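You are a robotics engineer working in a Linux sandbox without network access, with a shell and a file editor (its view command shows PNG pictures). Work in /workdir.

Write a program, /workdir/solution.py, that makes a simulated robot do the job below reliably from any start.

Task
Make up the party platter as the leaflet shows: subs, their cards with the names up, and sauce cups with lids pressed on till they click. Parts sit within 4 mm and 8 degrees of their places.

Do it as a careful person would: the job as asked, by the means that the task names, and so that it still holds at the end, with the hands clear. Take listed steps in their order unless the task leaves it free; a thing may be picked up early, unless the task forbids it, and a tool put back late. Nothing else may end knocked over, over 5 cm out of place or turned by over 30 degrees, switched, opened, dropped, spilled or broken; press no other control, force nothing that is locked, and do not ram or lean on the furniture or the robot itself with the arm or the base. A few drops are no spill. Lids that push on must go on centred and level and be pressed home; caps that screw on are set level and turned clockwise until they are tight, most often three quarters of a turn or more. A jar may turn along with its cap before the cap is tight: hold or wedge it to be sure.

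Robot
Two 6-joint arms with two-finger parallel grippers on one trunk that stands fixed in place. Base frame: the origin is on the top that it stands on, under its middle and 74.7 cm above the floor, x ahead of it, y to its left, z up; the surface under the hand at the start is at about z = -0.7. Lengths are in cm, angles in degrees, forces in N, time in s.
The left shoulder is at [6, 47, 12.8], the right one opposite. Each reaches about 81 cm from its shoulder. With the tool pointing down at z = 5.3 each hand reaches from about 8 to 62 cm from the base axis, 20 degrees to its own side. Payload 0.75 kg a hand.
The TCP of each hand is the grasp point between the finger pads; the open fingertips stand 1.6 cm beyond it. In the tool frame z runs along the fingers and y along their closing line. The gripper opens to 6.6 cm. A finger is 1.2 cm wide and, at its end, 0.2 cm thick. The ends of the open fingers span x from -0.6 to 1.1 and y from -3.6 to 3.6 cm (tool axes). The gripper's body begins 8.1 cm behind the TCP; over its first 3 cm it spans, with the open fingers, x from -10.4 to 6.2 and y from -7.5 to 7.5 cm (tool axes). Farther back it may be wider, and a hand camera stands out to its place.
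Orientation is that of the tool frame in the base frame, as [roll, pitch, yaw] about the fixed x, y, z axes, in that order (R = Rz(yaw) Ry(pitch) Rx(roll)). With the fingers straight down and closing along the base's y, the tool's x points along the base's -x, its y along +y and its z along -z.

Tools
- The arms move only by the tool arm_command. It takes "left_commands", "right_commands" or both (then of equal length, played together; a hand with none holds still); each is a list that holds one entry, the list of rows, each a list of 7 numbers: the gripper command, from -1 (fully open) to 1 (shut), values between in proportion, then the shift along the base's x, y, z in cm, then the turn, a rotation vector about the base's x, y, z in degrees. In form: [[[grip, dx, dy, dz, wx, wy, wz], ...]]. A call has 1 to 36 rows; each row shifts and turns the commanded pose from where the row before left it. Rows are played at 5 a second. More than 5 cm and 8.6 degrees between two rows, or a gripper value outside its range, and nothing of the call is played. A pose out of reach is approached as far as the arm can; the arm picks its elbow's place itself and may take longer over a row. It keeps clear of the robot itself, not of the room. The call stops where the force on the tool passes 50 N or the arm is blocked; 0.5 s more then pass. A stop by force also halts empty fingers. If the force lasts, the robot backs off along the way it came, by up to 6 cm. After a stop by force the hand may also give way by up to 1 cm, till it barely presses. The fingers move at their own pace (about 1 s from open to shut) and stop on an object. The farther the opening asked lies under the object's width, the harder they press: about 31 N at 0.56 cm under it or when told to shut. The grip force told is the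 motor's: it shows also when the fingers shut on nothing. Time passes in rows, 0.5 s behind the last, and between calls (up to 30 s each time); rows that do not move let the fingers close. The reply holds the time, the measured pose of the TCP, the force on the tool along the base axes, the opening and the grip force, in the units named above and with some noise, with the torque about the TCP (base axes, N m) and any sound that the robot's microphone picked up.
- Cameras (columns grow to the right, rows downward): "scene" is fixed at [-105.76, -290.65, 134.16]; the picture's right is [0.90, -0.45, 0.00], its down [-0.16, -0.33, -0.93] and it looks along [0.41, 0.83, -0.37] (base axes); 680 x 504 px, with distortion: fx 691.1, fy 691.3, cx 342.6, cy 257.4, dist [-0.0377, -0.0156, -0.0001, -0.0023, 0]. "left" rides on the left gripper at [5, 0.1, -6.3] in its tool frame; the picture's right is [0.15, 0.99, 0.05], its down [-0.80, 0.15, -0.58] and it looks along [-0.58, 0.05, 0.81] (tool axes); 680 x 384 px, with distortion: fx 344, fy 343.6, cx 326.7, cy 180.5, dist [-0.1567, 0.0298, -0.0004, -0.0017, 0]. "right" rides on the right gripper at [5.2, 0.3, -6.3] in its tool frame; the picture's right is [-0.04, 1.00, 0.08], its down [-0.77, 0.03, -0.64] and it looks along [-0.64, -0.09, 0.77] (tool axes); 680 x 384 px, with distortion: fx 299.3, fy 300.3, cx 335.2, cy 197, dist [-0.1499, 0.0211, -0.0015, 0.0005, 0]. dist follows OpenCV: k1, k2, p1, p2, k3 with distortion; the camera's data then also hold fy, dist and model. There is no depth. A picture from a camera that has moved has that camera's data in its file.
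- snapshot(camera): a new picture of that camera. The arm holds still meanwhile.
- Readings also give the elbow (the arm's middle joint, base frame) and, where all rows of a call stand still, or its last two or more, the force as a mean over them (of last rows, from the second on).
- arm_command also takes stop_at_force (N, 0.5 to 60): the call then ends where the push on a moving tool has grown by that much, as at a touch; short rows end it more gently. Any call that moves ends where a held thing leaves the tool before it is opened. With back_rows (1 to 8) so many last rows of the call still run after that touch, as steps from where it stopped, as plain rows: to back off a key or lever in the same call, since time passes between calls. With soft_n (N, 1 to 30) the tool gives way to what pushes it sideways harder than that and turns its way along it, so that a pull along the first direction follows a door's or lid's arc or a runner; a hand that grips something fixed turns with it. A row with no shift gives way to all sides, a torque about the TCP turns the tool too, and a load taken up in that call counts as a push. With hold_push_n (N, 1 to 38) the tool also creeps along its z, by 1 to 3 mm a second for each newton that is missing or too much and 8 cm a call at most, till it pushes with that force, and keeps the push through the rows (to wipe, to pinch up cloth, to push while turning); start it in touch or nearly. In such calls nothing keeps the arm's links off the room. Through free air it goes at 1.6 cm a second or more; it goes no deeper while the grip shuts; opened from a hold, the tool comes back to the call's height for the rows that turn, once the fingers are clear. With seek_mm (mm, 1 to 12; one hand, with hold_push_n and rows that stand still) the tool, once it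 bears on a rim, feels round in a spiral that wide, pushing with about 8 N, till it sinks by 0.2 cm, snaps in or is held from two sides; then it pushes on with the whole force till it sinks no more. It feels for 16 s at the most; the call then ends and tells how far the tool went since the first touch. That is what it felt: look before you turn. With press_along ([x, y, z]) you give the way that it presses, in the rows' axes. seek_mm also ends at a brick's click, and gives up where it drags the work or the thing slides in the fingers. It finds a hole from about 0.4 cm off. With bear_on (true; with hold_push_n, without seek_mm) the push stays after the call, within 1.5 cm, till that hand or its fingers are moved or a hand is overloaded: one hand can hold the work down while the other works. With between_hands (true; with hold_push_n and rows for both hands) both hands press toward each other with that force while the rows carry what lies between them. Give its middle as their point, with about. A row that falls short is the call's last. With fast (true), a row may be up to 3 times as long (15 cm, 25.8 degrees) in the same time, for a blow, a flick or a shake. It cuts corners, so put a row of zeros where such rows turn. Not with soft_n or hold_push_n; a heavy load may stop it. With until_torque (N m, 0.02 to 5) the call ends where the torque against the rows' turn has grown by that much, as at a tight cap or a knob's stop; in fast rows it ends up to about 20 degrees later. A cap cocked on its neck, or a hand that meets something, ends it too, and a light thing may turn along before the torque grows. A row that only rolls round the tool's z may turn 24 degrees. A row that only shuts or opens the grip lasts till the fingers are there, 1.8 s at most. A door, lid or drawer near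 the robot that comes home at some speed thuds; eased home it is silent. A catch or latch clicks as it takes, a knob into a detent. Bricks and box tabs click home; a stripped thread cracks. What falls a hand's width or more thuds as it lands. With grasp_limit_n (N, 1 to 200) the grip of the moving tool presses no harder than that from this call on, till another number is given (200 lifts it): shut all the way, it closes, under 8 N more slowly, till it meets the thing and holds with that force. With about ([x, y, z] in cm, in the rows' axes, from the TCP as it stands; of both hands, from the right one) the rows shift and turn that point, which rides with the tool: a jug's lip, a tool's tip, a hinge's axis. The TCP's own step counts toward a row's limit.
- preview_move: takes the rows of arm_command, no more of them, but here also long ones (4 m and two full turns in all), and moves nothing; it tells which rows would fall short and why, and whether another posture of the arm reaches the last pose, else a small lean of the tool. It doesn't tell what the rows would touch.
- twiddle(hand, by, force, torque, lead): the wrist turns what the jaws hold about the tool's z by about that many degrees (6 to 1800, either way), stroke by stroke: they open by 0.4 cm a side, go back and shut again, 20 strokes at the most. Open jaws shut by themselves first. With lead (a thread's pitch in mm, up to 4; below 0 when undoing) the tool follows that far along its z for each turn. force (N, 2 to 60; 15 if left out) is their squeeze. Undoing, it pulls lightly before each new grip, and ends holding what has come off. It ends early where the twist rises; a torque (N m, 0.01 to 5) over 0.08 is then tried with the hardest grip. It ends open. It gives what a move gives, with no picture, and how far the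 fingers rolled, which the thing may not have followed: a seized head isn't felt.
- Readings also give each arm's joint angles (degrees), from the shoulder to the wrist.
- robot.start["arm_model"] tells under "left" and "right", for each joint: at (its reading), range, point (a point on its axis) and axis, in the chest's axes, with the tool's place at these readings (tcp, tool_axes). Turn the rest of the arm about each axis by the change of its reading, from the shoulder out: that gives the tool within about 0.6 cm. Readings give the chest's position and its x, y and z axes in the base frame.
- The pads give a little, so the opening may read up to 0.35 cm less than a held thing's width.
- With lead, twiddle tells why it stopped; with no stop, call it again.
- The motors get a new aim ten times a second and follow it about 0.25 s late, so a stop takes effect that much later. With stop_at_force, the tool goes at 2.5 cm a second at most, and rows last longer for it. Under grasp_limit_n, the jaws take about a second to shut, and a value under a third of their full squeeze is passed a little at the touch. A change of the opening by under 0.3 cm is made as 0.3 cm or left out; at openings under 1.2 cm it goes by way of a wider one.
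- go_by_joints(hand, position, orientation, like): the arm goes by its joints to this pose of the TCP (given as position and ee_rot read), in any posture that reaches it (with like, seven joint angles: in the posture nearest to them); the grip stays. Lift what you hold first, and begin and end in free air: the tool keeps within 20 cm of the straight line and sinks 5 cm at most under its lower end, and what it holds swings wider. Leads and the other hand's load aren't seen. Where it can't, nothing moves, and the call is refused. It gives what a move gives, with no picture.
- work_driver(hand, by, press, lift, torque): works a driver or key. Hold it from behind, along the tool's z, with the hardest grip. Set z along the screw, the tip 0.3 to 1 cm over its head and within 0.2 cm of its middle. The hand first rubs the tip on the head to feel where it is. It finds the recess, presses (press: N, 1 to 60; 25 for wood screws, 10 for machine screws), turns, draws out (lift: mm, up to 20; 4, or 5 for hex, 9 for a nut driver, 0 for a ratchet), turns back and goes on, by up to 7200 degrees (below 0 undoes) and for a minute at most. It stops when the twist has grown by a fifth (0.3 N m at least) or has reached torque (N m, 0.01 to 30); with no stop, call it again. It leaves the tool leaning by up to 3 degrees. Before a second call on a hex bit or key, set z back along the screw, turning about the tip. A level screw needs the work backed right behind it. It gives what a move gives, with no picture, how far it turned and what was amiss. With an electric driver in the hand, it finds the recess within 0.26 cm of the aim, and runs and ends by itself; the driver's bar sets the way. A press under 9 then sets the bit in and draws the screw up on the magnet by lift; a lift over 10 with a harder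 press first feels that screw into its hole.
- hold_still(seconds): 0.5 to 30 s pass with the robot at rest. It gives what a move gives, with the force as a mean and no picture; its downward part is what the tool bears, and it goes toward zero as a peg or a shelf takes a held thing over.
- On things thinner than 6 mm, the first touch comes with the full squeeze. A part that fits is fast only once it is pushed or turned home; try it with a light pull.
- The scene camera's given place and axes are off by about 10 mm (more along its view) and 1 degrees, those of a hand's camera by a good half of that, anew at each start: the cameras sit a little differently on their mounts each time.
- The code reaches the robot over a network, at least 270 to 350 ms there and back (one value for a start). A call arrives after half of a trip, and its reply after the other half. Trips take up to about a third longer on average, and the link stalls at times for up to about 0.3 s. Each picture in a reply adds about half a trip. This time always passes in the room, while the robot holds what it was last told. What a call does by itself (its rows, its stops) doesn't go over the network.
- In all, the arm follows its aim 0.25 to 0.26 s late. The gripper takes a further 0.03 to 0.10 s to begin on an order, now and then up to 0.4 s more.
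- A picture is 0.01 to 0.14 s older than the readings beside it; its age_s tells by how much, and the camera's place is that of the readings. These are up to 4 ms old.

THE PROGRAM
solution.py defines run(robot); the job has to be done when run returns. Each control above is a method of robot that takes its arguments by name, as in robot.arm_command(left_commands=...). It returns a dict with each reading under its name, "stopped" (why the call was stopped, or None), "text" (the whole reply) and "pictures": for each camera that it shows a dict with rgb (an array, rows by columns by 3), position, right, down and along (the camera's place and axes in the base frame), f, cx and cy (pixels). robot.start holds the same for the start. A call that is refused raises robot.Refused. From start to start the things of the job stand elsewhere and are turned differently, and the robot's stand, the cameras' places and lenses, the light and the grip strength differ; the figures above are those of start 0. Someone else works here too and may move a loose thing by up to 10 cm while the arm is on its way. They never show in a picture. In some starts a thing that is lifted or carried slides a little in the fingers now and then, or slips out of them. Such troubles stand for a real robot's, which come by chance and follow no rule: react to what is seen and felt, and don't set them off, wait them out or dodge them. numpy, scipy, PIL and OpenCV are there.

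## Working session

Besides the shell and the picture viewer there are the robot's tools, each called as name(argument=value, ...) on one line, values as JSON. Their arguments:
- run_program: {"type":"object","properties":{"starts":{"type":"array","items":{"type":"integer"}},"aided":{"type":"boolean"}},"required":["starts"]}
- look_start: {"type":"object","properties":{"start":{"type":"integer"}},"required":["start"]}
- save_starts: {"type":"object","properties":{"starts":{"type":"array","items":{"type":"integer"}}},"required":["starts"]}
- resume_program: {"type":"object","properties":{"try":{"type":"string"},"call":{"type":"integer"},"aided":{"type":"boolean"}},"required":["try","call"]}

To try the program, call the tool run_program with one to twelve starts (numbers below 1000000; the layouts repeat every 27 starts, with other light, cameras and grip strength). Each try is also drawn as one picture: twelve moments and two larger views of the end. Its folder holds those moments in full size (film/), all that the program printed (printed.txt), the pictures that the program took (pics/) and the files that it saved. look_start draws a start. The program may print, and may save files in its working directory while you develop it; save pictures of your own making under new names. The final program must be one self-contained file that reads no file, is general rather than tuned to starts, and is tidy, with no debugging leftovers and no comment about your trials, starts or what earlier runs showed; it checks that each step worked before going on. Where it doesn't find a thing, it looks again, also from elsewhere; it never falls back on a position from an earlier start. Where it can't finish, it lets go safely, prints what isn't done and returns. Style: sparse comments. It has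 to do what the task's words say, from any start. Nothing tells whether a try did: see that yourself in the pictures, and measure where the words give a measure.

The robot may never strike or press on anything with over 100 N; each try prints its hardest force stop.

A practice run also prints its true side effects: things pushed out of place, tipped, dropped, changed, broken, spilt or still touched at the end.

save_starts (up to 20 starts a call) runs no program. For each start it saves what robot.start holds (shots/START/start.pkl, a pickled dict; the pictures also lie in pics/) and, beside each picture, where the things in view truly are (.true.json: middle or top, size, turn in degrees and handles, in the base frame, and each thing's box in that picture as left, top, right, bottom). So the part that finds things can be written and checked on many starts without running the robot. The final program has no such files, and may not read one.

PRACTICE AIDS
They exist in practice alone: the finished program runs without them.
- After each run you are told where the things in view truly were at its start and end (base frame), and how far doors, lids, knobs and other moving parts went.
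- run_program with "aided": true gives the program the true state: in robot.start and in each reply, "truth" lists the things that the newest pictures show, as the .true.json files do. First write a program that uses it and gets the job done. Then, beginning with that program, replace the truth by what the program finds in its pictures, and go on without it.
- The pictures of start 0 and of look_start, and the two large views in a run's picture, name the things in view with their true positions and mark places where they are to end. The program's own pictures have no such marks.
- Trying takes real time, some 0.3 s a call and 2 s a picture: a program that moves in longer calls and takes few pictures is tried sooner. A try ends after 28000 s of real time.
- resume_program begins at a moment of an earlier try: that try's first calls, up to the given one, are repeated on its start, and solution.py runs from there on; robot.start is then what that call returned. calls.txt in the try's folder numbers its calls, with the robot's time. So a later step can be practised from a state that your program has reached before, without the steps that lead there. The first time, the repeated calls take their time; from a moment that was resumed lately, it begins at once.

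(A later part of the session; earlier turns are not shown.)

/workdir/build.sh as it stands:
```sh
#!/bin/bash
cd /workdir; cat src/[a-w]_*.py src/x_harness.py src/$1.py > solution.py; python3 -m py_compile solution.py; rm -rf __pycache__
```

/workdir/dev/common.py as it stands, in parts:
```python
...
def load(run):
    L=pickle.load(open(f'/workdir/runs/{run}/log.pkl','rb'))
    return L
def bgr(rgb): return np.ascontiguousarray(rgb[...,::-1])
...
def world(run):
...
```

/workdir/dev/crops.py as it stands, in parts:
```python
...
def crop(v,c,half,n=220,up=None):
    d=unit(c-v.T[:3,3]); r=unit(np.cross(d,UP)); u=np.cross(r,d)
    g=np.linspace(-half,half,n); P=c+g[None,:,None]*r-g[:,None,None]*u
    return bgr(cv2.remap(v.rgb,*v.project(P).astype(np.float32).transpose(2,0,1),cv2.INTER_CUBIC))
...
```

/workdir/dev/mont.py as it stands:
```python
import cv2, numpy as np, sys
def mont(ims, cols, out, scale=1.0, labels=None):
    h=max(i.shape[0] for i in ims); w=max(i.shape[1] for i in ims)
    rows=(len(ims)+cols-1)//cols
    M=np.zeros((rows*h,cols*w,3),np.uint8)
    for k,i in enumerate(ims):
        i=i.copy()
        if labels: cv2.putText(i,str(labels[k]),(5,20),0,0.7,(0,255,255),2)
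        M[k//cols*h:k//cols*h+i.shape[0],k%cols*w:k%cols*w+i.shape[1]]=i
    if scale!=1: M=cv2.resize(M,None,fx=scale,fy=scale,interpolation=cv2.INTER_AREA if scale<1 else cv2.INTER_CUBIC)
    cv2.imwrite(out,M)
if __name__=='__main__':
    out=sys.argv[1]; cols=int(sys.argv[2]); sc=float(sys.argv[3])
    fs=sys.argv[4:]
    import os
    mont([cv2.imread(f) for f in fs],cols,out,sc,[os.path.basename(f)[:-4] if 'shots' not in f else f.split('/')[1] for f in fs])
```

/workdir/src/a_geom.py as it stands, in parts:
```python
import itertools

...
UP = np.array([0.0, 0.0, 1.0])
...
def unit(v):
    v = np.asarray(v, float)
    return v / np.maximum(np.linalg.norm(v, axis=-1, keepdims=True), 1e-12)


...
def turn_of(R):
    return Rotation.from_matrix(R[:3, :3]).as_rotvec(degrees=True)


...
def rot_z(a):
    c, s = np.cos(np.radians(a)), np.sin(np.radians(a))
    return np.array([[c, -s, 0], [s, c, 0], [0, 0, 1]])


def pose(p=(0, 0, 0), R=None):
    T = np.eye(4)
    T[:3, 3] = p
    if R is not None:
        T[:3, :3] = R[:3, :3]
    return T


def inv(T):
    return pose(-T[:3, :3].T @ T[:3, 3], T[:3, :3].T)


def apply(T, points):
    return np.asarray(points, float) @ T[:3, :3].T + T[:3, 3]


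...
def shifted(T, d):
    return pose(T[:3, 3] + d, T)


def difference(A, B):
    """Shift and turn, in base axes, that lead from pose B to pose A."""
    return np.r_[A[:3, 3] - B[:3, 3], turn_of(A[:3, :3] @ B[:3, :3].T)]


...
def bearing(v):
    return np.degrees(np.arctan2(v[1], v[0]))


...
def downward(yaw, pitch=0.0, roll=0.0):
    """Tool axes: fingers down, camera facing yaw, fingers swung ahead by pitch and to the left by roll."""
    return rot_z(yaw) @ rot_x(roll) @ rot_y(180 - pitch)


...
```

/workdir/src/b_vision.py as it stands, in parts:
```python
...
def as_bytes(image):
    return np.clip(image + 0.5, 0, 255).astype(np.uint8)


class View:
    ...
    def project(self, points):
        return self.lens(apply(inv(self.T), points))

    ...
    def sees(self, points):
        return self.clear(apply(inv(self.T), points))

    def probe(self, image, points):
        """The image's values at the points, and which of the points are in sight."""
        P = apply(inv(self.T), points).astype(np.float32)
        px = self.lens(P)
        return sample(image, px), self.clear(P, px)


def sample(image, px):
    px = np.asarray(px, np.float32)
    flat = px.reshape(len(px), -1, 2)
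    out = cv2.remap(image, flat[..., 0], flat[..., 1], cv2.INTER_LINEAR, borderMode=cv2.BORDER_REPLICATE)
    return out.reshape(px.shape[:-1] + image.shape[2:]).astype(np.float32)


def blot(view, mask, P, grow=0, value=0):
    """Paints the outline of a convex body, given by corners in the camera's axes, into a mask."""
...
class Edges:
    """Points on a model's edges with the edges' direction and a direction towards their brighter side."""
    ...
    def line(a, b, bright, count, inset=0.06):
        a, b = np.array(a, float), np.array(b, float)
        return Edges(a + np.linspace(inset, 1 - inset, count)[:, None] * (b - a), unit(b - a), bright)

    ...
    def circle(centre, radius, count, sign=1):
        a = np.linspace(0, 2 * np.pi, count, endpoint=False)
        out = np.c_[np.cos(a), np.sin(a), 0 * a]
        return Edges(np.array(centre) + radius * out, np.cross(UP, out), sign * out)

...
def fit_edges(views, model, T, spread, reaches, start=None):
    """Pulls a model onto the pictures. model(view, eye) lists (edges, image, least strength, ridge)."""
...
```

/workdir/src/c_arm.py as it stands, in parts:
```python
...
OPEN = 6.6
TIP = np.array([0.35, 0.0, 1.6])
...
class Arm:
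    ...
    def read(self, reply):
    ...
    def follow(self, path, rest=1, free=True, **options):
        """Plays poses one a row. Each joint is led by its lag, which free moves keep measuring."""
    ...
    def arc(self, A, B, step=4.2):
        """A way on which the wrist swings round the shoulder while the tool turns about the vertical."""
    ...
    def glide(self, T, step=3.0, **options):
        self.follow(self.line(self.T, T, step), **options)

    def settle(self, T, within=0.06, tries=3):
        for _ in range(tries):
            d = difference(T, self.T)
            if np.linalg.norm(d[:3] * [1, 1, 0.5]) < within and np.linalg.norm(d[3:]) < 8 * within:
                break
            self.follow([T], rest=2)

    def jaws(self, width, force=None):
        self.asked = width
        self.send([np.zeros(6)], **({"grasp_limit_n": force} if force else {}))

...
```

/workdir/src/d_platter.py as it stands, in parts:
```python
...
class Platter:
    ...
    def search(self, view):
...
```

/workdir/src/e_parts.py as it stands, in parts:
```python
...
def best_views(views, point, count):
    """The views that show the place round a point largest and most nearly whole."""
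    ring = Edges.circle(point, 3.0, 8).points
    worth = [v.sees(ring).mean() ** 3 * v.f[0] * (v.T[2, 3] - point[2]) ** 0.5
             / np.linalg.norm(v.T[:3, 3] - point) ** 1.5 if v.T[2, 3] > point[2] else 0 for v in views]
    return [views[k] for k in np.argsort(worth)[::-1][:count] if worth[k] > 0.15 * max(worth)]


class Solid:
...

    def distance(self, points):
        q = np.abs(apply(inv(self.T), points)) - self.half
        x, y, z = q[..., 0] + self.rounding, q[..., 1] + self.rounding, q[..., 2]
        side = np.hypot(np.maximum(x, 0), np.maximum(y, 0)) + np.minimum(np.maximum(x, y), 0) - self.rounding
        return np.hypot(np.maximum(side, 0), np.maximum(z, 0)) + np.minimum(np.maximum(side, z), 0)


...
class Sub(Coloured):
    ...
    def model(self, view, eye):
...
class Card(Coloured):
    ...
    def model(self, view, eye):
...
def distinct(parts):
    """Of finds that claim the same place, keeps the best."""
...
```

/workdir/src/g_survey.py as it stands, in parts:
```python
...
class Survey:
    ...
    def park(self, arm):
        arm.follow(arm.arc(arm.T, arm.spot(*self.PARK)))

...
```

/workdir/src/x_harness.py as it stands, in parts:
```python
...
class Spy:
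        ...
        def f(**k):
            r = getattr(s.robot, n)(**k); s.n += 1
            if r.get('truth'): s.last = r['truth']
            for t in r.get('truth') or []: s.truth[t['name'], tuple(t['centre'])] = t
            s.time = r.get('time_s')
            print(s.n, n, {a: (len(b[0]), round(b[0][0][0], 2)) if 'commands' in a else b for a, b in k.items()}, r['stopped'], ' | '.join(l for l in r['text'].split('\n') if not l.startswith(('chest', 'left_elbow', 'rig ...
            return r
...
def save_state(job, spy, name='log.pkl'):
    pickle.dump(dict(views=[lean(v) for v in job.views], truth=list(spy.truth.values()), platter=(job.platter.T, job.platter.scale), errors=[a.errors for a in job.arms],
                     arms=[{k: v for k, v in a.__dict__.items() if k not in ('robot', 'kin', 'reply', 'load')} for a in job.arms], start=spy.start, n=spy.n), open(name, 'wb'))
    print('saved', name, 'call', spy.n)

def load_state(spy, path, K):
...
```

```bash
cd /workdir/dev; cat ../runs/016_start0/out.txt; tail -3 ../runs/016_start0/log.txt | cut -c1-900; sed -n '105,112p' ../runs/016_start0/calls.txt | cut -c1-150; cat > t.py <<'E'
from common import *
import common
common.load=lambda run: pickle.load(open(f'/workdir/runs/{run}/hand.pkl','rb'))
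L,arms,views,pl=world('016_start0')
ims=[]
for v in views:
    T=v.other[0]; d=unit(T[:3,3]-8*T[:3,2]-v.T[:3,3])
    k=0 if abs(T[:3,0]@d)<abs(T[:3,1]@d) else 1
    g=np.arange(-13,13,1/16); h=np.arange(-24,4,1/16)
    P=np.zeros((len(h),len(g),3)); P[...,k]=g; P[...,2]=h[:,None]
    im=bgr(as_bytes(255*(sample(v.rgb,v.project(apply(T,P)))/255)**0.55))
    for x in range(-10,11,5): cv2.line(im,((x+13)*16,0),((x+13)*16,999),(0,255,0),1)
    for z in range(-20,1,5): cv2.line(im,(0,(z+24)*16),(999,(z+24)*16),(0,255,0),1)
    ims.append(im)
mont([ims[0],ims[2],ims[5]]+[cv2.resize(bgr(as_bytes(255*(views[k].rgb[::-1,::-1]/255)**0.55))[:,150:530],(416,448)) for k in (1,3,6)],3,'/tmp/m.png')
print(arms[0].kin.limits, arms[0].mount[:3,3])
E
python3 t.py
```

```text
saved log.pkl call 109
saved hand.pkl call 124
122 snapshot {'camera': 'right'} None taken
123 arm_command {'left_commands': (19, 0.09)} None time_s: 185.7 | left_position: [30.47, 9.96, 27.06] | left_ee_rot: [-174.6, 61.6, 97.8] | left_ft_force: [3.6, -3.5, 1.2] | left_mean force: [3.83, -3.89, 1.33] | left_wrist_torque: [0.07, 0.02, -0.04] | left_gripper_width: 3.0 | left_grip_force: 0.0 | left_joint angles: [39.1, -8.1, 0.0, 111.3, 63.5, 48.1, -79.3] | right_position: [29.68, -14.32, 27.47] | right_ee_rot: [-179.3, 60.9, -87.3] | right_ft_force: [0.3, -0.2, 2.6] | right_mean force: [-0.02, 0.17, 2.43] | right_wrist_torque: [-0.02, 0.02, -0.05] | right_gripper_width: 6.57 | right_grip_force: 0.0 | right_joint angles: [32.1, -12.5, 0.0, 114.4, 62.9, 58.0, -86.4] | left joints allow a turn about the tool's z of: [90.0, -250.0]
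124 snapshot {'camera': 'right'} None taken
105 146.7 s arm_command
106 147.0 s snapshot
107 153.5 s arm_command
108 153.8 s snapshot
109 157.4 s arm_command
110 161.5 s arm_command
111 165.1 s arm_command
112 165.4 s snapshot
[[-175.  175.]
 [-104.   70.]
 [   2.  178.]
 [-175.  175.]
 [-105.  126.]
 [-175.  175.]] [ 4.98 -0.24 -6.17]
```

View /tmp/m.png

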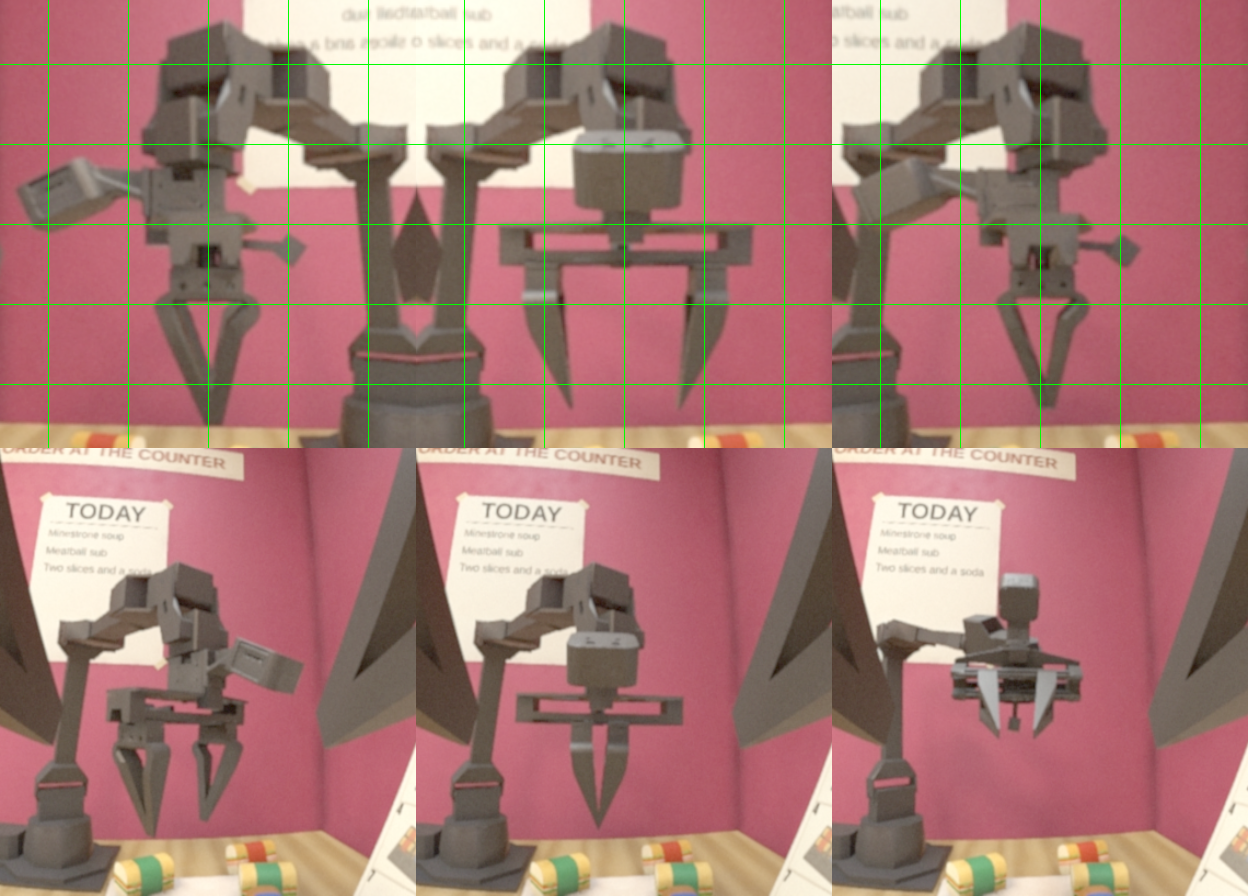

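```bash
cd /workdir; cat > src/x_e5.py <<'E'

def main(spy):
    job = load_state(spy, '/workdir/runs/016_start0/log.pkl', Survey)
    L, R = job.arms; pl = job.platter; s = pl.scale
    survey = job.views; job.views = []
    def find(K, at, fl=None):
        p = K.search(best_views(survey, np.array([*at, 0]), 6), s, pl.table, lambda q: np.hypot(*(q[:2] - at)) < 5, fl)
        p = distinct(p)[0]; print('found', p, p.at, bearing(p.T[:3, 0]), p.fit.share); return p
    def look(arm, tag, p=None):
        v = arm.look(); v.tag = tag; job.views.append(v)
        if p is not None:
            v.part = (type(p).__name__, p.flavour, p.T.copy(), getattr(p, 'colour', None))
            kind = type(p).__name__.lower()
            t = min((t for t in spy.last if t['name'].endswith(kind)), key=lambda t: np.linalg.norm(t['centre'] - p.at), default=None)
            print(spy.n, tag, 'believed', p.at, round(bearing(p.T[:3, 0])), 'truth', t and (t['centre'], t['yaw'], t['tilt']), 'w', arm.width, arm.reply[arm.name + '_grip_force'])
        return v
    def refine(arm, p, tag, spread):
        v = look(arm, tag, p); f = fit_edges([v], p.model, p.T, spread, (14, 9, 6, 4))
        print('   fit', f.hits, round(f.share, 2), difference(f.T, p.T)); p.T = f.T
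    def go(arm, T):
        up = lambda T: shifted(T, max(17 - T[2, 3], 0) * UP)
        arm.follow(arm.line(arm.T, up(arm.T)) + arm.arc(up(arm.T), up(T)) + arm.line(up(T), T, 2)); arm.settle(T)
    def rep(arm, tag, T):
        print(spy.n, tag, 'err', difference(arm.T, T), 'F', arm.force, 'w', arm.width, [l for l in arm.reply['text'].split('\n') if 'sound' in l or 'click' in l])
    def carry(arm, p, dz, yaw, width, force, goal, spread, rise, tipoff=0):
        def G():
            Rr = downward(yaw()); return pose(p.at + dz * UP - Rr @ (TIP * [1, 0, 0]), Rr)
        arm.asked = OPEN
        go(arm, shifted(G(), (rise + 5) * UP)); refine(arm, p, 'far', spread)
        arm.asked = width
        arm.glide(shifted(G(), rise * UP), 1.5); arm.settle(shifted(G(), rise * UP)); refine(arm, p, 'near', spread)
        g = G(); arm.settle(shifted(g, rise * UP)); arm.glide(g, 0.8); arm.settle(g); rep(arm, 'at grasp', g); look(arm, 'open', p)
        arm.jaws(0, force); rep(arm, 'shut', g); look(arm, 'shut', p)
        H = inv(arm.T) @ p.T
        arm.glide(shifted(g, 10 * UP), 2); p.T = arm.T @ H; look(arm, 'lifted', p)
        goal = goal()
        D = goal @ inv(H)
        go(arm, shifted(D, 2.2 * UP)); p.T = arm.T @ H; look(arm, 'over', p)
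        for h in (1.2, 0.6, 0.1):
            arm.glide(shifted(D, h * UP), 0.4, free=False, rest=2); rep(arm, 'down', shifted(D, h * UP))
        p.T = arm.T @ H; look(arm, 'down', p)
        arm.jaws(min(OPEN, arm.width + 1.5)); rep(arm, 'opened', D)
        arm.glide(shifted(D, 8 * UP), 1.5); p.T = goal; refine(arm, p, 'placed', spread)
    at = lambda c, z, yaw=0: pl.T @ pose(np.array(c) * s + z * UP, rot_z(yaw))
    try:
        p = find(Sub, (41.3, 20.1), 'turkey')
        if p.T[1, 0] > 0: p.T = p.T @ pose(R=rot_z(180))
        carry(L, p, 0.6, lambda: bearing(p.T[:3, 0]), OPEN, 4.5, lambda: at(pl.POCKETS[0][0], p.half[2] - pl.DEPTH * s), (.5, .5, .3, 2, 2, 5), 4.6)
        L.glide(shifted(L.T, 8 * UP)); job.park(L)
        c = find(Cup, (19.7, -35))
        carry(R, c, 1.6, lambda: 20, OPEN, 4.5, lambda: at(pl.WELLS[3], c.half[2] - pl.DEPTH * s, 90), (.5, .5, .2, .5, .5, .01), 2.8)
        l = find(Lid, (25.4, -48.9))
        carry(R, l, 1.3, lambda: 0, OPEN, 4.5, lambda: pose(c.at + (c.half[2] + 0.35) * UP), (.5, .5, .1, .5, .5, .01), 1.8)
        save_state(job, spy, 'lid.pkl'); print('cup', c.at)
        R.jaws(0, 200)
        T = pose(c.at + (c.half[2] + 1.0) * UP - downward(0) @ TIP, downward(0))
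        R.glide(shifted(T, 0.5 * UP)); R.settle(shifted(T, 0.5 * UP))
        for d in (0, 0.3, 0.6, 1.0, 1.5, 2, 2.5, 3, 3.5, 4):
            R.follow([shifted(T, -d * UP)], rest=2, free=False); rep(R, f'press {d}', T)
            if 'click' in R.reply['text']: break
        R.follow(R.line(T, shifted(T, 6 * UP))); R.jaws(OPEN); look(R, 'pressed', l)
        k = find(Card, (46.3, -29.9), 'veggie')
        if k.T[1, 0] < 0: k.T = k.T @ pose(R=rot_z(180))
        carry(R, k, k.half[2] - 0.5, lambda: bearing(k.T[:3, 0]), 2.2, 200, lambda: at(pl.SLOTS[2], k.half[2] - pl.DEPTH * s, 180), (.5, .5, .3, 2, 2, 5), 3.0)
    finally:
        save_state(job, spy)
E
./build.sh x_e5
```

```text
(no output)
```

resume_program(try="016_start0", call=109, aided=true)

```text
start 0: the program ran to its end; ended at 355 s after 133 calls; force stops 0; side effects: none; picture: runs/017_start0/film.png
truly, at the start (base frame, cm): party platter middle [35.4, -4.3, 0.1], turned -88.0 degrees; ham sub middle [12.6, -1.2, 1.8], turned 5.0 degrees; ham sub middle [44.1, 43.9, 2.3], turned -166.0 degrees; ham card middle [41.7, -28.9, 3.6], turned -102.0 degrees; turkey sub middle [31.3, 20.2, 3.0], turned 2.0 degrees; turkey sub middle [41.3, 20.1, 3.0], turned 88.0 degrees; turkey card middle [51.0, -30.9, 3.6], turned -102.0 degrees; veggie sub middle [43.7, 31.0, 3.0], turned 176.0 degrees; veggie sub middle [24.3, 34.8, 3.0], turned 32.0 degrees; veggie card middle [46.3, -29.9, 3.6], turned -102.0 degrees; marinara sauce cup middle [28.2, -60.7, 1.0], turned -17.0 degrees; garlic sauce cup middle [19.7, -35.0, 1.0], turned -59.0 degrees; pesto sauce cup middle [17.9, -9.0, 1.0], turned -93.0 degrees; sauce lid middle [25.4, -48.9, -0.2], turned -170.0 degrees; sauce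 lid middle [59.9, -48.9, -0.2], turned 13.0 degrees; sauce lid middle [43.5, -44.8, -0.2], turned -66.0 degrees
truly, at the end (base frame, cm): party platter middle [35.9, -3.5, 0.1], turned -88.0 degrees; ham sub middle [12.6, -1.2, 1.8], turned 5.0 degrees; ham sub middle [44.1, 43.9, 2.3], turned -166.0 degrees; ham card middle [41.7, -28.9, 3.6], turned -102.0 degrees; turkey sub middle [31.3, 20.2, 3.0], turned 2.0 degrees; turkey sub middle [41.4, 7.0, 2.2], turned 93.0 degrees; turkey card middle [51.0, -30.9, 3.6], turned -102.0 degrees; veggie sub middle [43.7, 31.0, 3.0], turned 176.0 degrees; veggie sub middle [24.3, 34.8, 3.0], turned 32.0 degrees; veggie card middle [42.9, -14.4, 1.2], turned -89.0 degrees; marinara sauce cup middle [28.2, -60.7, 1.0], turned -17.0 degrees; garlic sauce cup middle [27.4, -15.8, 1.5], turned -54.0 degrees; pesto sauce cup middle [17.9, -9.0, 1.0], turned -93.0 degrees; sauce lid middle [27.4, -15.8, 3.1], turned -167.0 degrees; sauce lid middle [59.9, -48.9, -0.2], turned 13.0 degrees; sauce lid middle [43.5, -44.8, -0.2], turned -66.0 degrees
```

```bash
cd /workdir/dev; R=$(ls ../runs | tail -1); echo $R; cat ../runs/$R/out.txt; python3 -c "
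from common import *
L,arms,views,pl=world('$R')
vs=[v for v in views if v.tag in('near','shut','over','placed','pressed')]
mont([bgr(v.rgb) for v in vs if v.tag!='pressed'],4,'/tmp/m.png',0.62,[v.tag for v in vs if v.tag!='pressed'])"
```

```text
017_start0
found turkey sub [41.16 20.53  2.87] 88.43597597622359 0.967741935483871
112 far believed [41.16 20.53  2.87] -92 truth ([41.3, 20.1, 3.0], 88.0, 0) w 6.61 0.1
   fit 40 1.0 [-0.02 -0.01  0.05 -0.97 -0.33 -0.1 ]
114 near believed [41.14 20.52  2.91] -92 truth ([41.3, 20.1, 3.0], 88.0, 0) w 6.61 0.0
   fit 38 1.0 [-0.02 -0.04 -0.07 -0.85  0.41 -0.09]
118 at grasp err [ 0.01 -0.01  0.07 -0.01  0.07  0.04] F [ 4.  -3.9 -0.8] w 6.61 []
119 open believed [41.12 20.48  2.84] -92 truth ([41.3, 20.1, 3.0], 88.0, 0) w 6.61 0.0
120 shut err [-0.14  0.1  -0.04  0.01  0.4   0.22] F [ 2.7 -1.9  0.2] w 4.9 []
121 shut believed [41.12 20.48  2.84] -92 truth ([41.1, 20.1, 3.0], 88.0, 0) w 4.9 2.1
123 lifted believed [41.32 20.39 12.82] -92 truth ([41.3, 20.0, 13.0], 88.0, 0) w 4.98 5.3
128 over believed [41.02  6.54  4.26] -88 truth ([40.9, 6.2, 4.4], 92.0, 1) w 4.98 5.3
129 down err [-0.01  0.   -0.03 -0.16  0.29 -0.17] F [-1.1  0.1  0.8] w 4.98 []
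130 down err [ 0.08  0.    0.02 -0.18 -0.13 -0.11] F [ 1.7 -1.2  2. ] w 4.98 []
131 down err [ 0.01 -0.01  0.02 -0.04  0.13 -0.11] F [ 2.3 -1.5  0.9] w 4.98 []
132 down believed [41.1   6.55  2.29] -88 truth ([40.9, 6.2, 2.4], 92.0, 1) w 4.98 5.2
133 opened err [-0.    0.   -0.08 -0.11  0.07 -0.12] F [ 2.5 -2.7  1.4] w 6.5 []
135 placed believed [41.09  6.56  2.17] -88 truth ([40.9, 6.2, 2.2], 92.0, 0) w 6.5 0.1
   fit 38 1.0 [-0.16  0.23  0.21  1.63  0.9   0.22]
found sauce cup [ 20.02 -34.78   0.96] -0.0004050112427786349 0.9945945945945946
142 far believed [ 20.02 -34.78   0.96] 0 truth ([19.7, -35.0, 1.0], -59.0, 0) w 6.57 0.1
   fit 48 1.0 [-0.    0.   -0.   -0.13  0.18  0.  ]
147 near believed [ 20.01 -34.78   0.96] 0 truth ([19.7, -35.0, 1.0], -59.0, 0) w 6.57 0.0
   fit 48 1.0 [-0.02 -0.01  0.04 -0.11  0.26  0.  ]
151 at grasp err [ 0.01  0.02  0.    0.03 -0.1  -0.02] F [-2.3 -1.5 -0.1] w 6.57 []
152 open believed [ 19.99 -34.78   1.  ] 0 truth ([19.7, -35.0, 1.0], -59.0, 0) w 6.57 0.0
153 shut err [ 0.08  0.04 -0.   -0.01 -0.06 -0.21] F [-2.1 -2.8  1.1] w 4.98 []
154 shut believed [ 19.99 -34.78   1.  ] 0 truth ([19.7, -35.0, 1.0], -59.0, 0) w 4.98 4.3
156 lifted believed [ 19.98 -34.85  10.97] 0 truth ([19.6, -35.0, 11.0], -59.0, 0) w 4.98 4.6
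161 over believed [ 26.97 -15.94   3.66] 3 truth ([26.9, -16.2, 3.7], -57.0, 0) w 4.98 3.9
162 down err [-0.04  0.02  0.07  0.1   0.01  0.05] F [0.1 0.4 0.5] w 4.98 []
163 down err [-0.05 -0.02  0.03  0.18 -0.04 -0.05] F [ 0.3 -0.2  2.1] w 4.98 []
164 down err [-0.05 -0.02  0.06  0.13 -0.   -0.05] F [0.2 1.2 1.3] w 4.98 []
165 down believed [ 26.97 -16.06   1.58] 2 truth ([26.8, -16.3, 1.7], -57.0, 0) w 4.98 4.8
166 opened err [-0.07 -0.02  0.11  0.06  0.05 -0.04] F [-0.1 -0.4  2.4] w 6.5 []
168 placed believed [ 27.02 -16.04   1.42] 2 truth ([27.0, -16.3, 1.5], -57.0, 0) w 6.5 0.1
   fit 48 1.0 [ 0.16 -0.03  0.01 -0.02  0.18  0.  ]
found sauce lid [ 25.92 -48.67  -0.38] -0.0004835273235808154 0.9958333333333333
173 far believed [ 25.92 -48.67  -0.38] 0 truth ([25.4, -48.9, -0.2], -170.0, 0) w 6.5 0.0
   fit 38 0.81 [ 0.    0.05  0.03 -0.2  -0.02  0.  ]
176 near believed [ 25.92 -48.62  -0.35] 0 truth ([25.4, -48.9, -0.2], -170.0, 0) w 6.5 0.0
   fit 37 0.77 [-0.1  -0.06  0.11  0.07 -0.03  0.  ]
180 at grasp err [-0.    0.01  0.02  0.   -0.13  0.17] F [ 3.3  1.  -2.1] w 6.5 []
181 open believed [ 25.82 -48.67  -0.24] 0 truth ([25.4, -48.9, -0.2], -170.0, 0) w 6.5 0.1
182 shut err [-0.09  0.01  0.06  0.06 -0.23  0.  ] F [0.6 0.9 2.1] w 5.85 []
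183 shut believed [ 25.82 -48.67  -0.24] 0 truth ([25.4, -48.9, -0.2], -170.0, 0) w 5.85 3.8
185 lifted believed [ 25.91 -48.56   9.61] 0 truth ([25.5, -48.8, 9.6], -170.0, 0) w 5.85 3.6
189 over believed [ 27.22 -16.1    5.78] 0 truth ([27.1, -16.4, 5.8], -170.0, 1) w 5.85 3.7
190 down err [ 0.05 -0.03 -0.12 -0.05  0.08  0.25] F [ 0.1 -0.2  2.1] w 5.85 []
191 down err [-0.02 -0.03 -0.13 -0.13  0.14  0.25] F [1.1 0.9 1.6] w 5.85 []
192 down err [ 0.07 -0.11 -0.07 -0.15 -0.18 -0.13] F [0.  0.5 1.4] w 5.85 []
193 down believed [ 27.26 -16.19   3.61] 0 truth ([27.1, -16.4, 3.6], -170.0, 1) w 5.85 3.6
194 opened err [ 0.07 -0.11 -0.02 -0.2  -0.14 -0.12] F [-0.1 -0.2  2.5] w 6.61 []
196 placed believed [ 27.18 -16.07   3.57] 0 truth ([27.0, -16.4, 3.3], -170.0, 0) w 6.61 0.0
   fit 42 0.98 [-0.14 -0.09 -0.14 -0.1   0.27  0.  ]
saved lid.pkl call 196
cup [ 27.18 -16.07   1.43]
202 press 0 err [ 0.    0.02 -0.03 -0.11  0.09  0.14] F [0.6 0.7 2.5] w 0.0 []
203 press 0.3 err [ 0.   -0.02 -0.36 -0.02  0.1  -0.06] F [0.4 1.  2.8] w 0.0 []
204 press 0.6 err [-0.02  0.02 -0.51 -0.05 -0.27 -0.02] F [0.7 1.1 6.8] w 0.0 []
205 press 1.0 err [ 0.03  0.04 -0.61  0.2  -0.14 -0.07] F [-0.4 -0.9  8.8] w 0.0 []
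206 press 1.5 err [ 0.07  0.11 -0.61  0.42 -0.28 -0.06] F [-2.3 -2.4 18. ] w 0.0 []
207 press 2 err [ 0.1   0.22 -0.63  0.86 -0.48 -0.1 ] F [-3.4 -5.  28.6] w 0.0 []
208 press 2.5 err [ 0.19  0.42 -0.63  1.39 -0.87  0.07] F [-5.4 -7.3 31.4] w 0.0 []
209 press 3 err [ 0.32  0.59 -0.61  1.88 -1.22  0.06] F [-5.8 -7.3 36.9] w 0.0 []
210 press 3.5 err [ 0.5   0.84 -0.62  2.6  -1.72  0.06] F [-7.6 -8.7 41.7] w 0.0 []
211 press 4 err [ 0.66  1.1  -0.59  3.34 -2.23  0.08] F [-7.7 -8.8 47.3] w 0.0 []
214 pressed believed [ 27.04 -16.16   3.44] 0 truth ([27.4, -15.8, 3.1], -167.0, 0) w 6.61 0.0
found veggie card [ 46.67 -29.5    3.42] 79.47958584162026 0.9337539432176656
217 far believed [ 46.67 -29.5    3.42] 79 truth ([46.3, -29.9, 3.6], -102.0, 0) w 6.61 0.0
   fit 25 1.0 [ 0.03 -0.02 -0.05 -0.28 -0.92 -0.44]
222 near believed [ 46.7  -29.52   3.37] 79 truth ([46.3, -29.9, 3.6], -102.0, 0) w 2.17 0.1
   fit 19 0.61 [ 0.01  0.12  0.   -0.22 -0.15  0.17]
225 at grasp err [ 0.06  0.02  0.01  0.21 -0.27 -0.1 ] F [-2.  -0.5  0.3] w 2.17 []
226 open believed [ 46.71 -29.4    3.38] 79 truth ([46.3, -29.9, 3.6], -102.0, 0) w 2.17 0.0
227 shut err [-0.02  0.05  0.06  0.22 -0.04 -0.11] F [-5.1 -2.2  0.5] w 0.15 []
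228 shut believed [ 46.71 -29.4    3.38] 79 truth ([46.3, -29.9, 3.6], -102.0, 0) w 0.15 31.4
230 lifted believed [ 46.77 -29.52  13.4 ] 79 truth ([46.4, -30.0, 13.7], -102.0, 0) w 0.15 30.6
235 over believed [ 47.23 -13.71   6.05] 93 truth ([47.0, -14.2, 6.3], -88.0, 0) w 0.15 30.6
236 down err [-0.01 -0.01  0.02 -0.07 -0.12 -0.08] F [0.4 0.6 2.4] w 0.15 []
237 down err [ 0.11  0.03  0.57  0.19 -0.32 -0.07] F [ 2.4  3.  10.6] w 0.15 []
238 down err [ 0.17  0.04  1.07  0.45 -0.79 -0.05] F [ 1.3  1.2 14.5] w 0.15 []
239 down believed [ 47.25 -13.75   4.74] 92 truth ([47.0, -14.3, 5.0], -89.0, 1) w 0.15 30.4
240 opened err [-0.    0.06  0.12  0.1   0.11 -0.08] F [ 0.8 -0.2  1.1] w 1.63 []
242 placed believed [ 47.04 -13.82   3.57] 92 truth ([42.9, -14.4, 1.2], -89.0, 90) w 1.63 0.0
   fit 8 0.32 [-0.11 -0.   -0.    0.01 -0.12 -0.82]
saved log.pkl call 242
```

View /tmp/m.png

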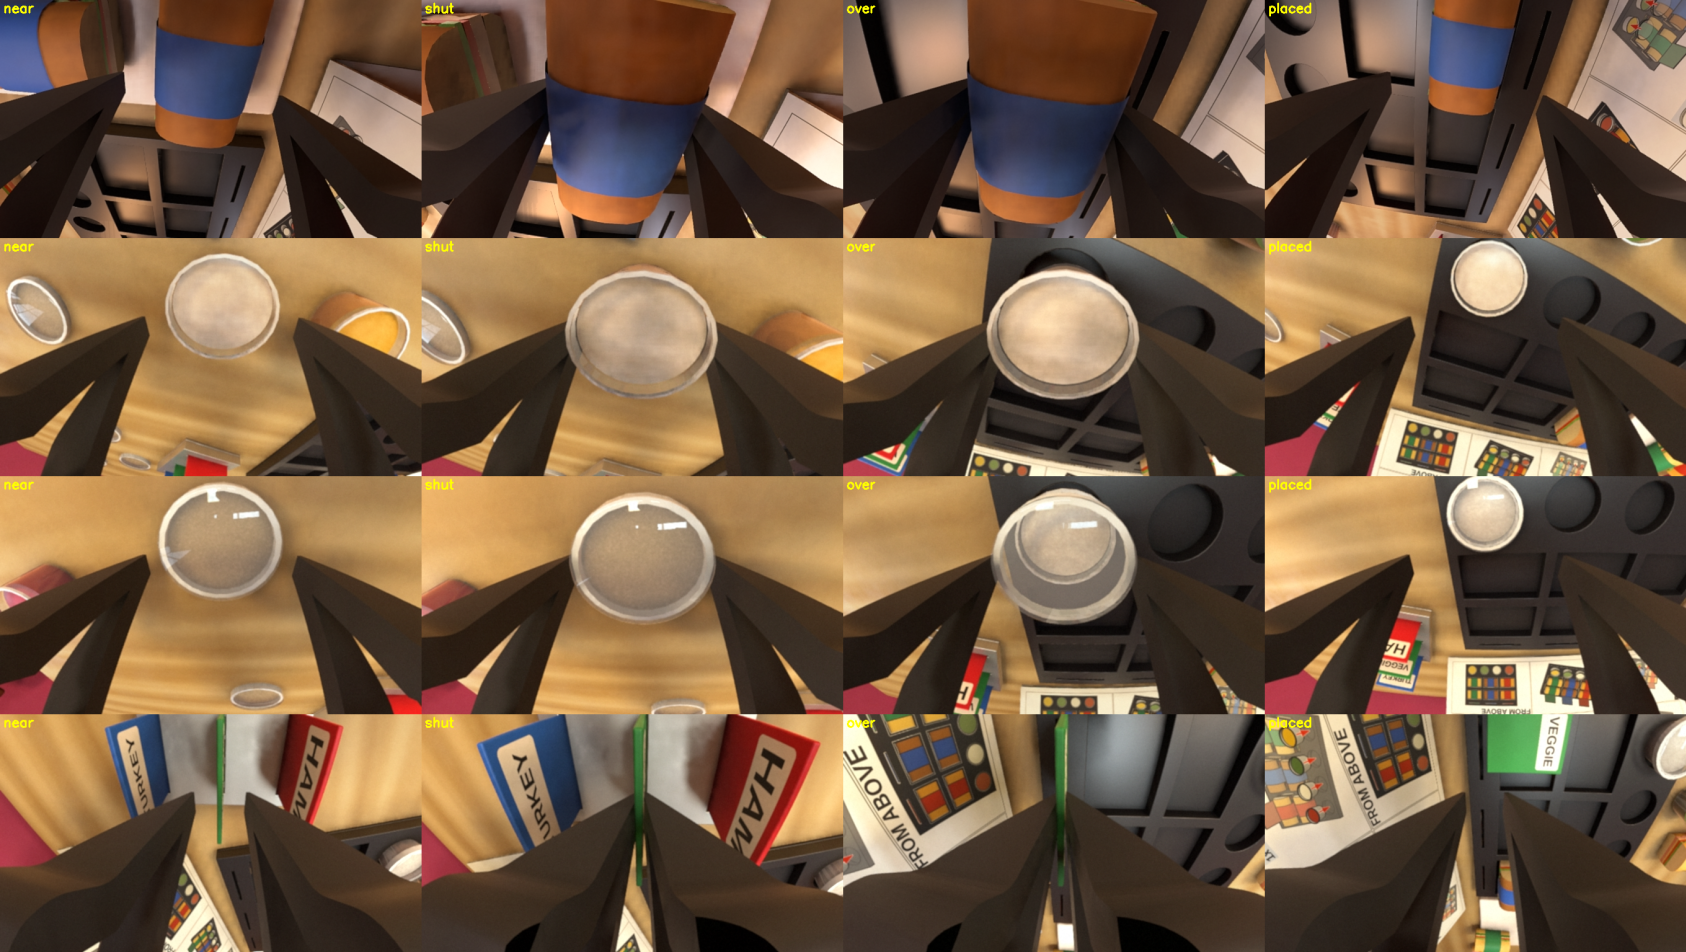

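```bash
cd /workdir; grep -v snapshot runs/017_start0/log.txt | tr '|' '\n' | sed 's/^[0-9]* arm_command.*time_s/time_s/; s/[-0-9.]\+/N/g' | sort | uniq -c | sort -n | head -20; sed -n '/^20[3-6] /p' runs/017_start0/log.txt | sed 's/left_[^|]*|//g' | cut -c1-700
```

```text
      1  heard: snap
      1  right joints allow a turn about the tool's z of: [N, N] 
     20  left joints allow a turn about the tool's z of: [N, N]
     72  left_mean force: [N, N, N] 
     72  right_mean force: [N, N, N] 
     79  right joints allow a turn about the tool's z of: [N, N]
    100  left_ee_rot: [N, N, N] 
    100  left_ft_force: [N, N, N] 
    100  left_grip_force: N 
    100  left_gripper_width: N 
    100  left_joint angles: [N, N, N, N, N, N, N] 
    100  left_position: [N, N, N] 
    100  left_wrist_torque: [N, N, N] 
    100  right_ee_rot: [N, N, N] 
    100  right_ft_force: [N, N, N] 
    100  right_grip_force: N 
    100  right_gripper_width: N 
    100  right_joint angles: [N, N, N, N, N, N, N] 
    100  right_position: [N, N, N] 
    100  right_wrist_torque: [N, N, N] 
203 arm_command {'right_commands': (3, 1.0)} None time_s: 300.0 |         right_position: [27.53, -16.73, 5.56] | right_ee_rot: [-178.6, -1.8, -179.5] | right_ft_force: [0.4, 1.0, 2.8] | right_mean force: [0.32, 0.33, 1.81] | right_wrist_torque: [-0.09, 0.02, 0.06] | right_gripper_width: 0.0 | right_grip_force: 22.9 | right_joint angles: [54.3, 12.1, 0.0, 108.7, 0.8, 61.4, 53.4] | right joints allow a turn about the tool's z of: [120.0, -230.0]
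204 arm_command {'right_commands': (3, 1.0)} None time_s: 301.4 |         right_position: [27.5, -16.69, 5.41] | right_ee_rot: [-178.6, -1.4, -179.6] | right_ft_force: [0.7, 1.1, 6.8] | right_mean force: [1.33, 0.22, 6.4] | right_wrist_torque: [-0.04, 0.08, 0.03] | right_gripper_width: 0.0 | right_grip_force: 23.3 | right_joint angles: [54.5, 12.2, 0.0, 108.9, 0.4, 60.9, 53.8] | right joints allow a turn about the tool's z of: [120.0, -230.0]
205 arm_command {'right_commands': (3, 1.0)} None time_s: 302.9 |         right_position: [27.55, -16.67, 5.32] | right_ee_rot: [-178.9, -1.6, -179.6] | right_ft_force: [-0.4, -0.9, 8.8] | right_mean force: [-1.03, -1.52, 8.62] | right_wrist_torque: [-0.04, 0.06, -0.03] | right_gripper_width: 0.0 | right_grip_force: 23.5 | right_joint angles: [54.3, 12.3, 0.0, 109.0, 0.7, 60.6, 53.5] | right joints allow a turn about the tool's z of: [120.0, -220.0] | heard: snap
206 arm_command {'right_commands': (3, 1.0)} None time_s: 304.3 |         right_position: [27.58, -16.6, 5.31] | right_ee_rot: [-179.1, -1.4, -179.6] | right_ft_force: [-2.3, -2.4, 18.0] | right_mean force: [-1.75, -2.26, 17.98] | right_wrist_torque: [-0.13, 0.23, 0.04] | right_gripper_width: 0.0 | right_grip_force: 23.4 | right_joint angles: [54.3, 12.3, 0.0, 109.0, 0.7, 60.3, 53.5] | right joints allow a turn about the tool's z of: [120.0, -220.0]
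```

```bash
cd /workdir && python3 - <<'E'
s=open('src/b_vision.py').read()
s=s.replace('''    def probe(self, image, points):''','''    def without(self, solids):
        """The same view with what the solids hide left out."""
        view = copy.copy(self)
        view.free = self.free.copy()
        for solid in solids:
            blot(view, view.free, apply(inv(self.T), solid.corners()), 4)
        return view

    def probe(self, image, points):''')
open('src/b_vision.py','w').write(s)
s=open('src/a_geom.py').read()
s=s.replace('import itertools','import copy\nimport itertools')
open('src/a_geom.py','w').write(s)
s=open('src/e_parts.py').read()
s=s.replace('''    def distance(self, points):
        q = np.abs''','''    def corners(self):
        out = Edges.circle((0, 0, 0), 1, 16).points @ rot_z(11.25)
        ring = np.sign(out) * (self.half - self.rounding) + out * self.rounding * 1.02
        return apply(self.T, np.r_[ring + self.half[2] * UP, ring - self.half[2] * UP])

    def distance(self, points):
        q = np.abs''')
open('src/e_parts.py','w').write(s)
E
cat >> dev/common.py <<'E'
def draw(im,v,model,T,col=(0,255,255),k=1):
    for e,*_ in model(v,apply(inv(T),v.T[:3,3])):
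        P=apply(T,e.points)
        for p in v.project(P)[v.sees(P)]: cv2.circle(im,tuple(np.round(((p+.5)*k-.5)*8).astype(int)),10,col,-1,cv2.LINE_AA,3)
E
cd dev; cat > t.py <<'E'
from common import *
L,arms,views,pl=world('017_start0'); ims=[]
for v in views:
    if v.tag in('open','shut','lifted','over','down'):
        K,fl,T,col=v.part; p=globals()[K](T,pl.scale,fl); p.colour=col
        sp=(.3,.3,.3,3,3,3 if fl else .01)
        f=fit_edges([v],p.model,T,sp,(16,10,6,4)); p.T=f.T
        sd=np.sqrt(np.diag(np.linalg.inv(f.information*.3+np.diag(1/np.square(sp)))))
        H=inv(v.tool)@f.T
        print(K,v.tag,f.hits,round(f.share,2),'d',np.r_[(inv(T)@f.T)[:3,3],turn_of(inv(T)@f.T)],'H',H[:3,3], 'sd',sd if v.tag=='over' else '')
        if v.tag in('over','down'):
            w=v.without([p.solid()]); g=fit_edges([w],pl.model,pl.T,(.7,.7,.1,.3,.3,1.5),(20,14,9,6,4,3))
            print('    platter',g.hits,round(g.share,2),difference(g.T,pl.T),'part in platter',(inv(g.T)@f.T)[:3,3]/pl.scale,turn_of(inv(g.T)@f.T))
            if v.tag=='over':
                im=cv2.resize(bgr(v.rgb),None,fx=1.2,fy=1.2,interpolation=cv2.INTER_CUBIC); draw(im,v,p.model,f.T,k=1.2); draw(im,w,pl.model,g.T,(255,0,255),k=1.2); ims.append(im)
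mont(ims,2,'/tmp/m.png')
E
python3 t.py
```

```text
Sub open 27 1.0 d [-0.02  0.   -0.01 -0.16  0.44  0.27] H [0.37 0.03 0.67] sd 
Sub shut 15 0.83 d [ 0.07 -0.02 -0.12 -1.91 -0.53  0.25] H [0.19 0.13 0.66] sd 
Sub lifted 15 0.79 d [ 0.09 -0.04 -0.02 -1.69 -0.55  0.22] H [0.2  0.12 0.66] sd 
Sub over 15 0.83 d [ 0.03 -0.06 -0.1  -1.95 -0.43  0.27] H [0.22 0.13 0.65] sd [0.18 0.03 0.13 1.64 1.56 0.58]
    platter 35 1.0 [-0.02  0.02  0.05 -0.09  0.05 -0.02] part in platter [-10.24   5.97   3.25] [-1.81 -0.36  0.25]
Sub down 15 0.83 d [ 0.05 -0.06 -0.09 -1.87 -0.53  0.24] H [0.21 0.13 0.65] sd 
    platter 43 0.9 [-0.    0.01  0.03 -0.02  0.03  0.07] part in platter [-10.24   6.06   1.29] [-1.96 -0.54  0.07]
Cup open 39 0.95 d [-0.03 -0.    0.02 -0.31  0.7   0.  ] H [0.4  0.03 1.56] sd 
Cup shut 30 0.88 d [ 0.06  0.03 -0.03 -0.18 -0.55 -0.  ] H [0.38 0.   1.63] sd 
Cup lifted 30 0.88 d [ 0.08  0.01 -0.04  0.22 -0.82  0.  ] H [0.37 0.01 1.66] sd 
Cup over 34 1.0 d [ 0.09  0.01 -0.07  0.21 -1.14 -0.  ] H [0.38 0.   1.65] sd [0.03 0.02 0.03 0.57 0.7  0.01]
    platter 134 0.85 [-0.05 -0.    0.04  0.14  0.01 -0.01] part in platter [11.57 -8.86  2.69] [ 1.08 -0.76 90.15]
Cup down 34 1.0 d [ 0.09  0.01 -0.06  0.14 -1.18 -0.  ] H [0.38 0.   1.65] sd 
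    platter 91 0.99 [-0.   -0.    0.08  0.12 -0.02 -0.02] part in platter [11.68 -8.91  0.59] [ 1.03 -0.8  89.97]
Lid open 24 0.5 d [ 0.02  0.01 -0.04 -0.06  0.43  0.  ] H [0.34 0.02 1.36] sd 
Lid shut 23 0.57 d [-0.   -0.01 -0.05  0.71  1.01  0.  ] H [ 0.27 -0.    1.38] sd 
Lid lifted 16 0.4 d [-0.01 -0.02 -0.05  0.46  0.09 -0.  ] H [ 0.28 -0.01  1.42] sd 
Lid over 13 0.33 d [-0.21  0.05  0.04 -0.31 -0.63 -0.  ] H [0.47 0.05 1.3 ] sd [0.04 0.04 0.12 1.39 2.11 0.01]
    platter 136 0.99 [-0.03  0.01  0.05  0.11 -0.    0.01] part in platter [11.7  -8.93  4.91] [ 0.14 -0.78 87.78]
Lid down 22 0.55 d [-0.18  0.02  0.01  0.6  -1.73 -0.  ] H [0.44 0.02 1.34] sd 
    platter 119 0.89 [-0.03  0.01  0.07  0.09  0.02  0.01] part in platter [11.82 -8.87  2.68] [ 1.76 -1.26 87.39]
Card open 25 0.68 d [-0.02  0.01 -0.    0.28 -0.27 -0.08] H [0.42 0.11 3.46] sd 
Card shut 16 0.94 d [-0.    0.   -0.11  0.52 -0.17  0.02] H [0.42 0.01 3.6 ] sd 
Card lifted 15 0.88 d [ 0.01  0.04 -0.01  0.44 -0.26  0.15] H [0.41 0.03 3.52] sd 
Card over 16 0.89 d [-0.02 -0.03  0.07 -0.35 -0.16  0.15] H [ 0.42 -0.05  3.4 ] sd [0.17 0.07 0.26 1.04 2.24 0.3 ]
    platter 95 0.99 [0.56 0.75 0.03 0.1  0.11 0.43] part in platter [11.03 10.72  5.25] [  0.37  -0.91 179.8 ]
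Card down 17 0.89 d [ 0.01 -0.01  0.06  0.74 -0.74 -0.08] H [ 0.41 -0.01  3.42] sd 
    platter 84 1.0 [0.57 0.74 0.03 0.05 0.09 0.44] part in platter [11.05 10.69  3.92] [  1.73  -0.26 179.44]
```

View /tmp/m.png

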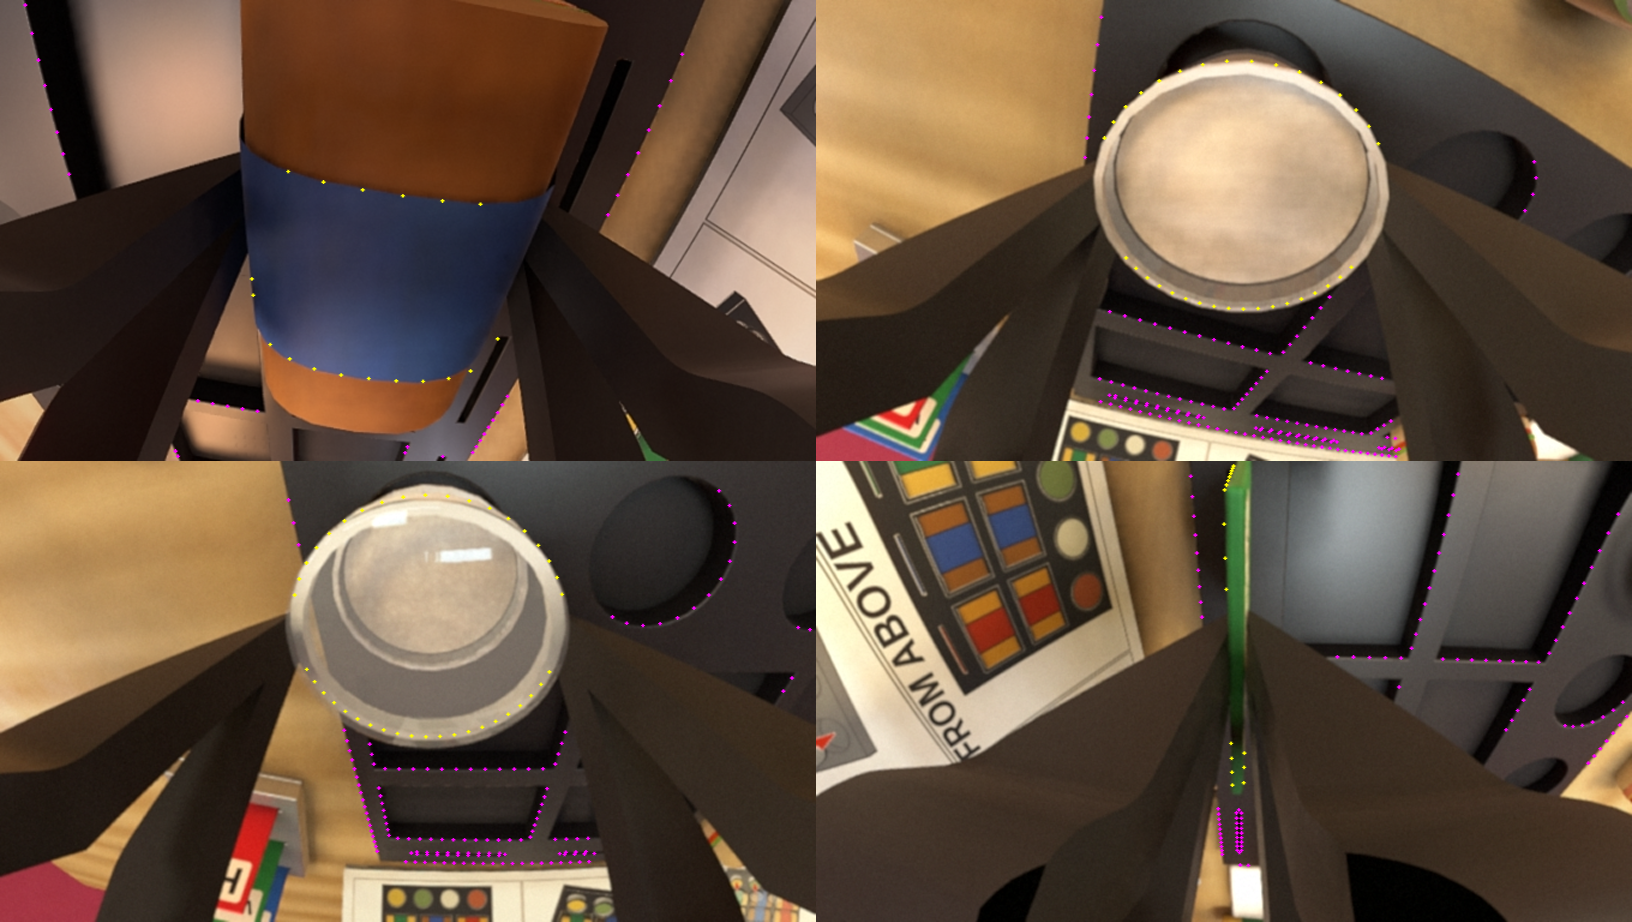

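```bash
cd /workdir/dev; cat > t.py <<'E'
from common import *
from crops import crop
L,arms,views,pl=world('017_start0'); ims=[]
for v in views:
    K,fl,T,col=v.part
    if K=='Lid' and v.tag in('far','near','lifted','over','placed','pressed'):
        ims.append(crop(v,T[:3,3],3.8,330))
    if K=='Cup' and v.tag=='near': ims.append(crop(v,np.array([25.8,-48.7,-.24]),3.8,330))
    if K=='Card' and v.tag=='near': ims.append(crop(v,np.array([27.6,-15.5,2.6]),3.8,330))
mont(ims,4,'/tmp/m.png')
E
python3 t.py
```

```text
(no output)
```

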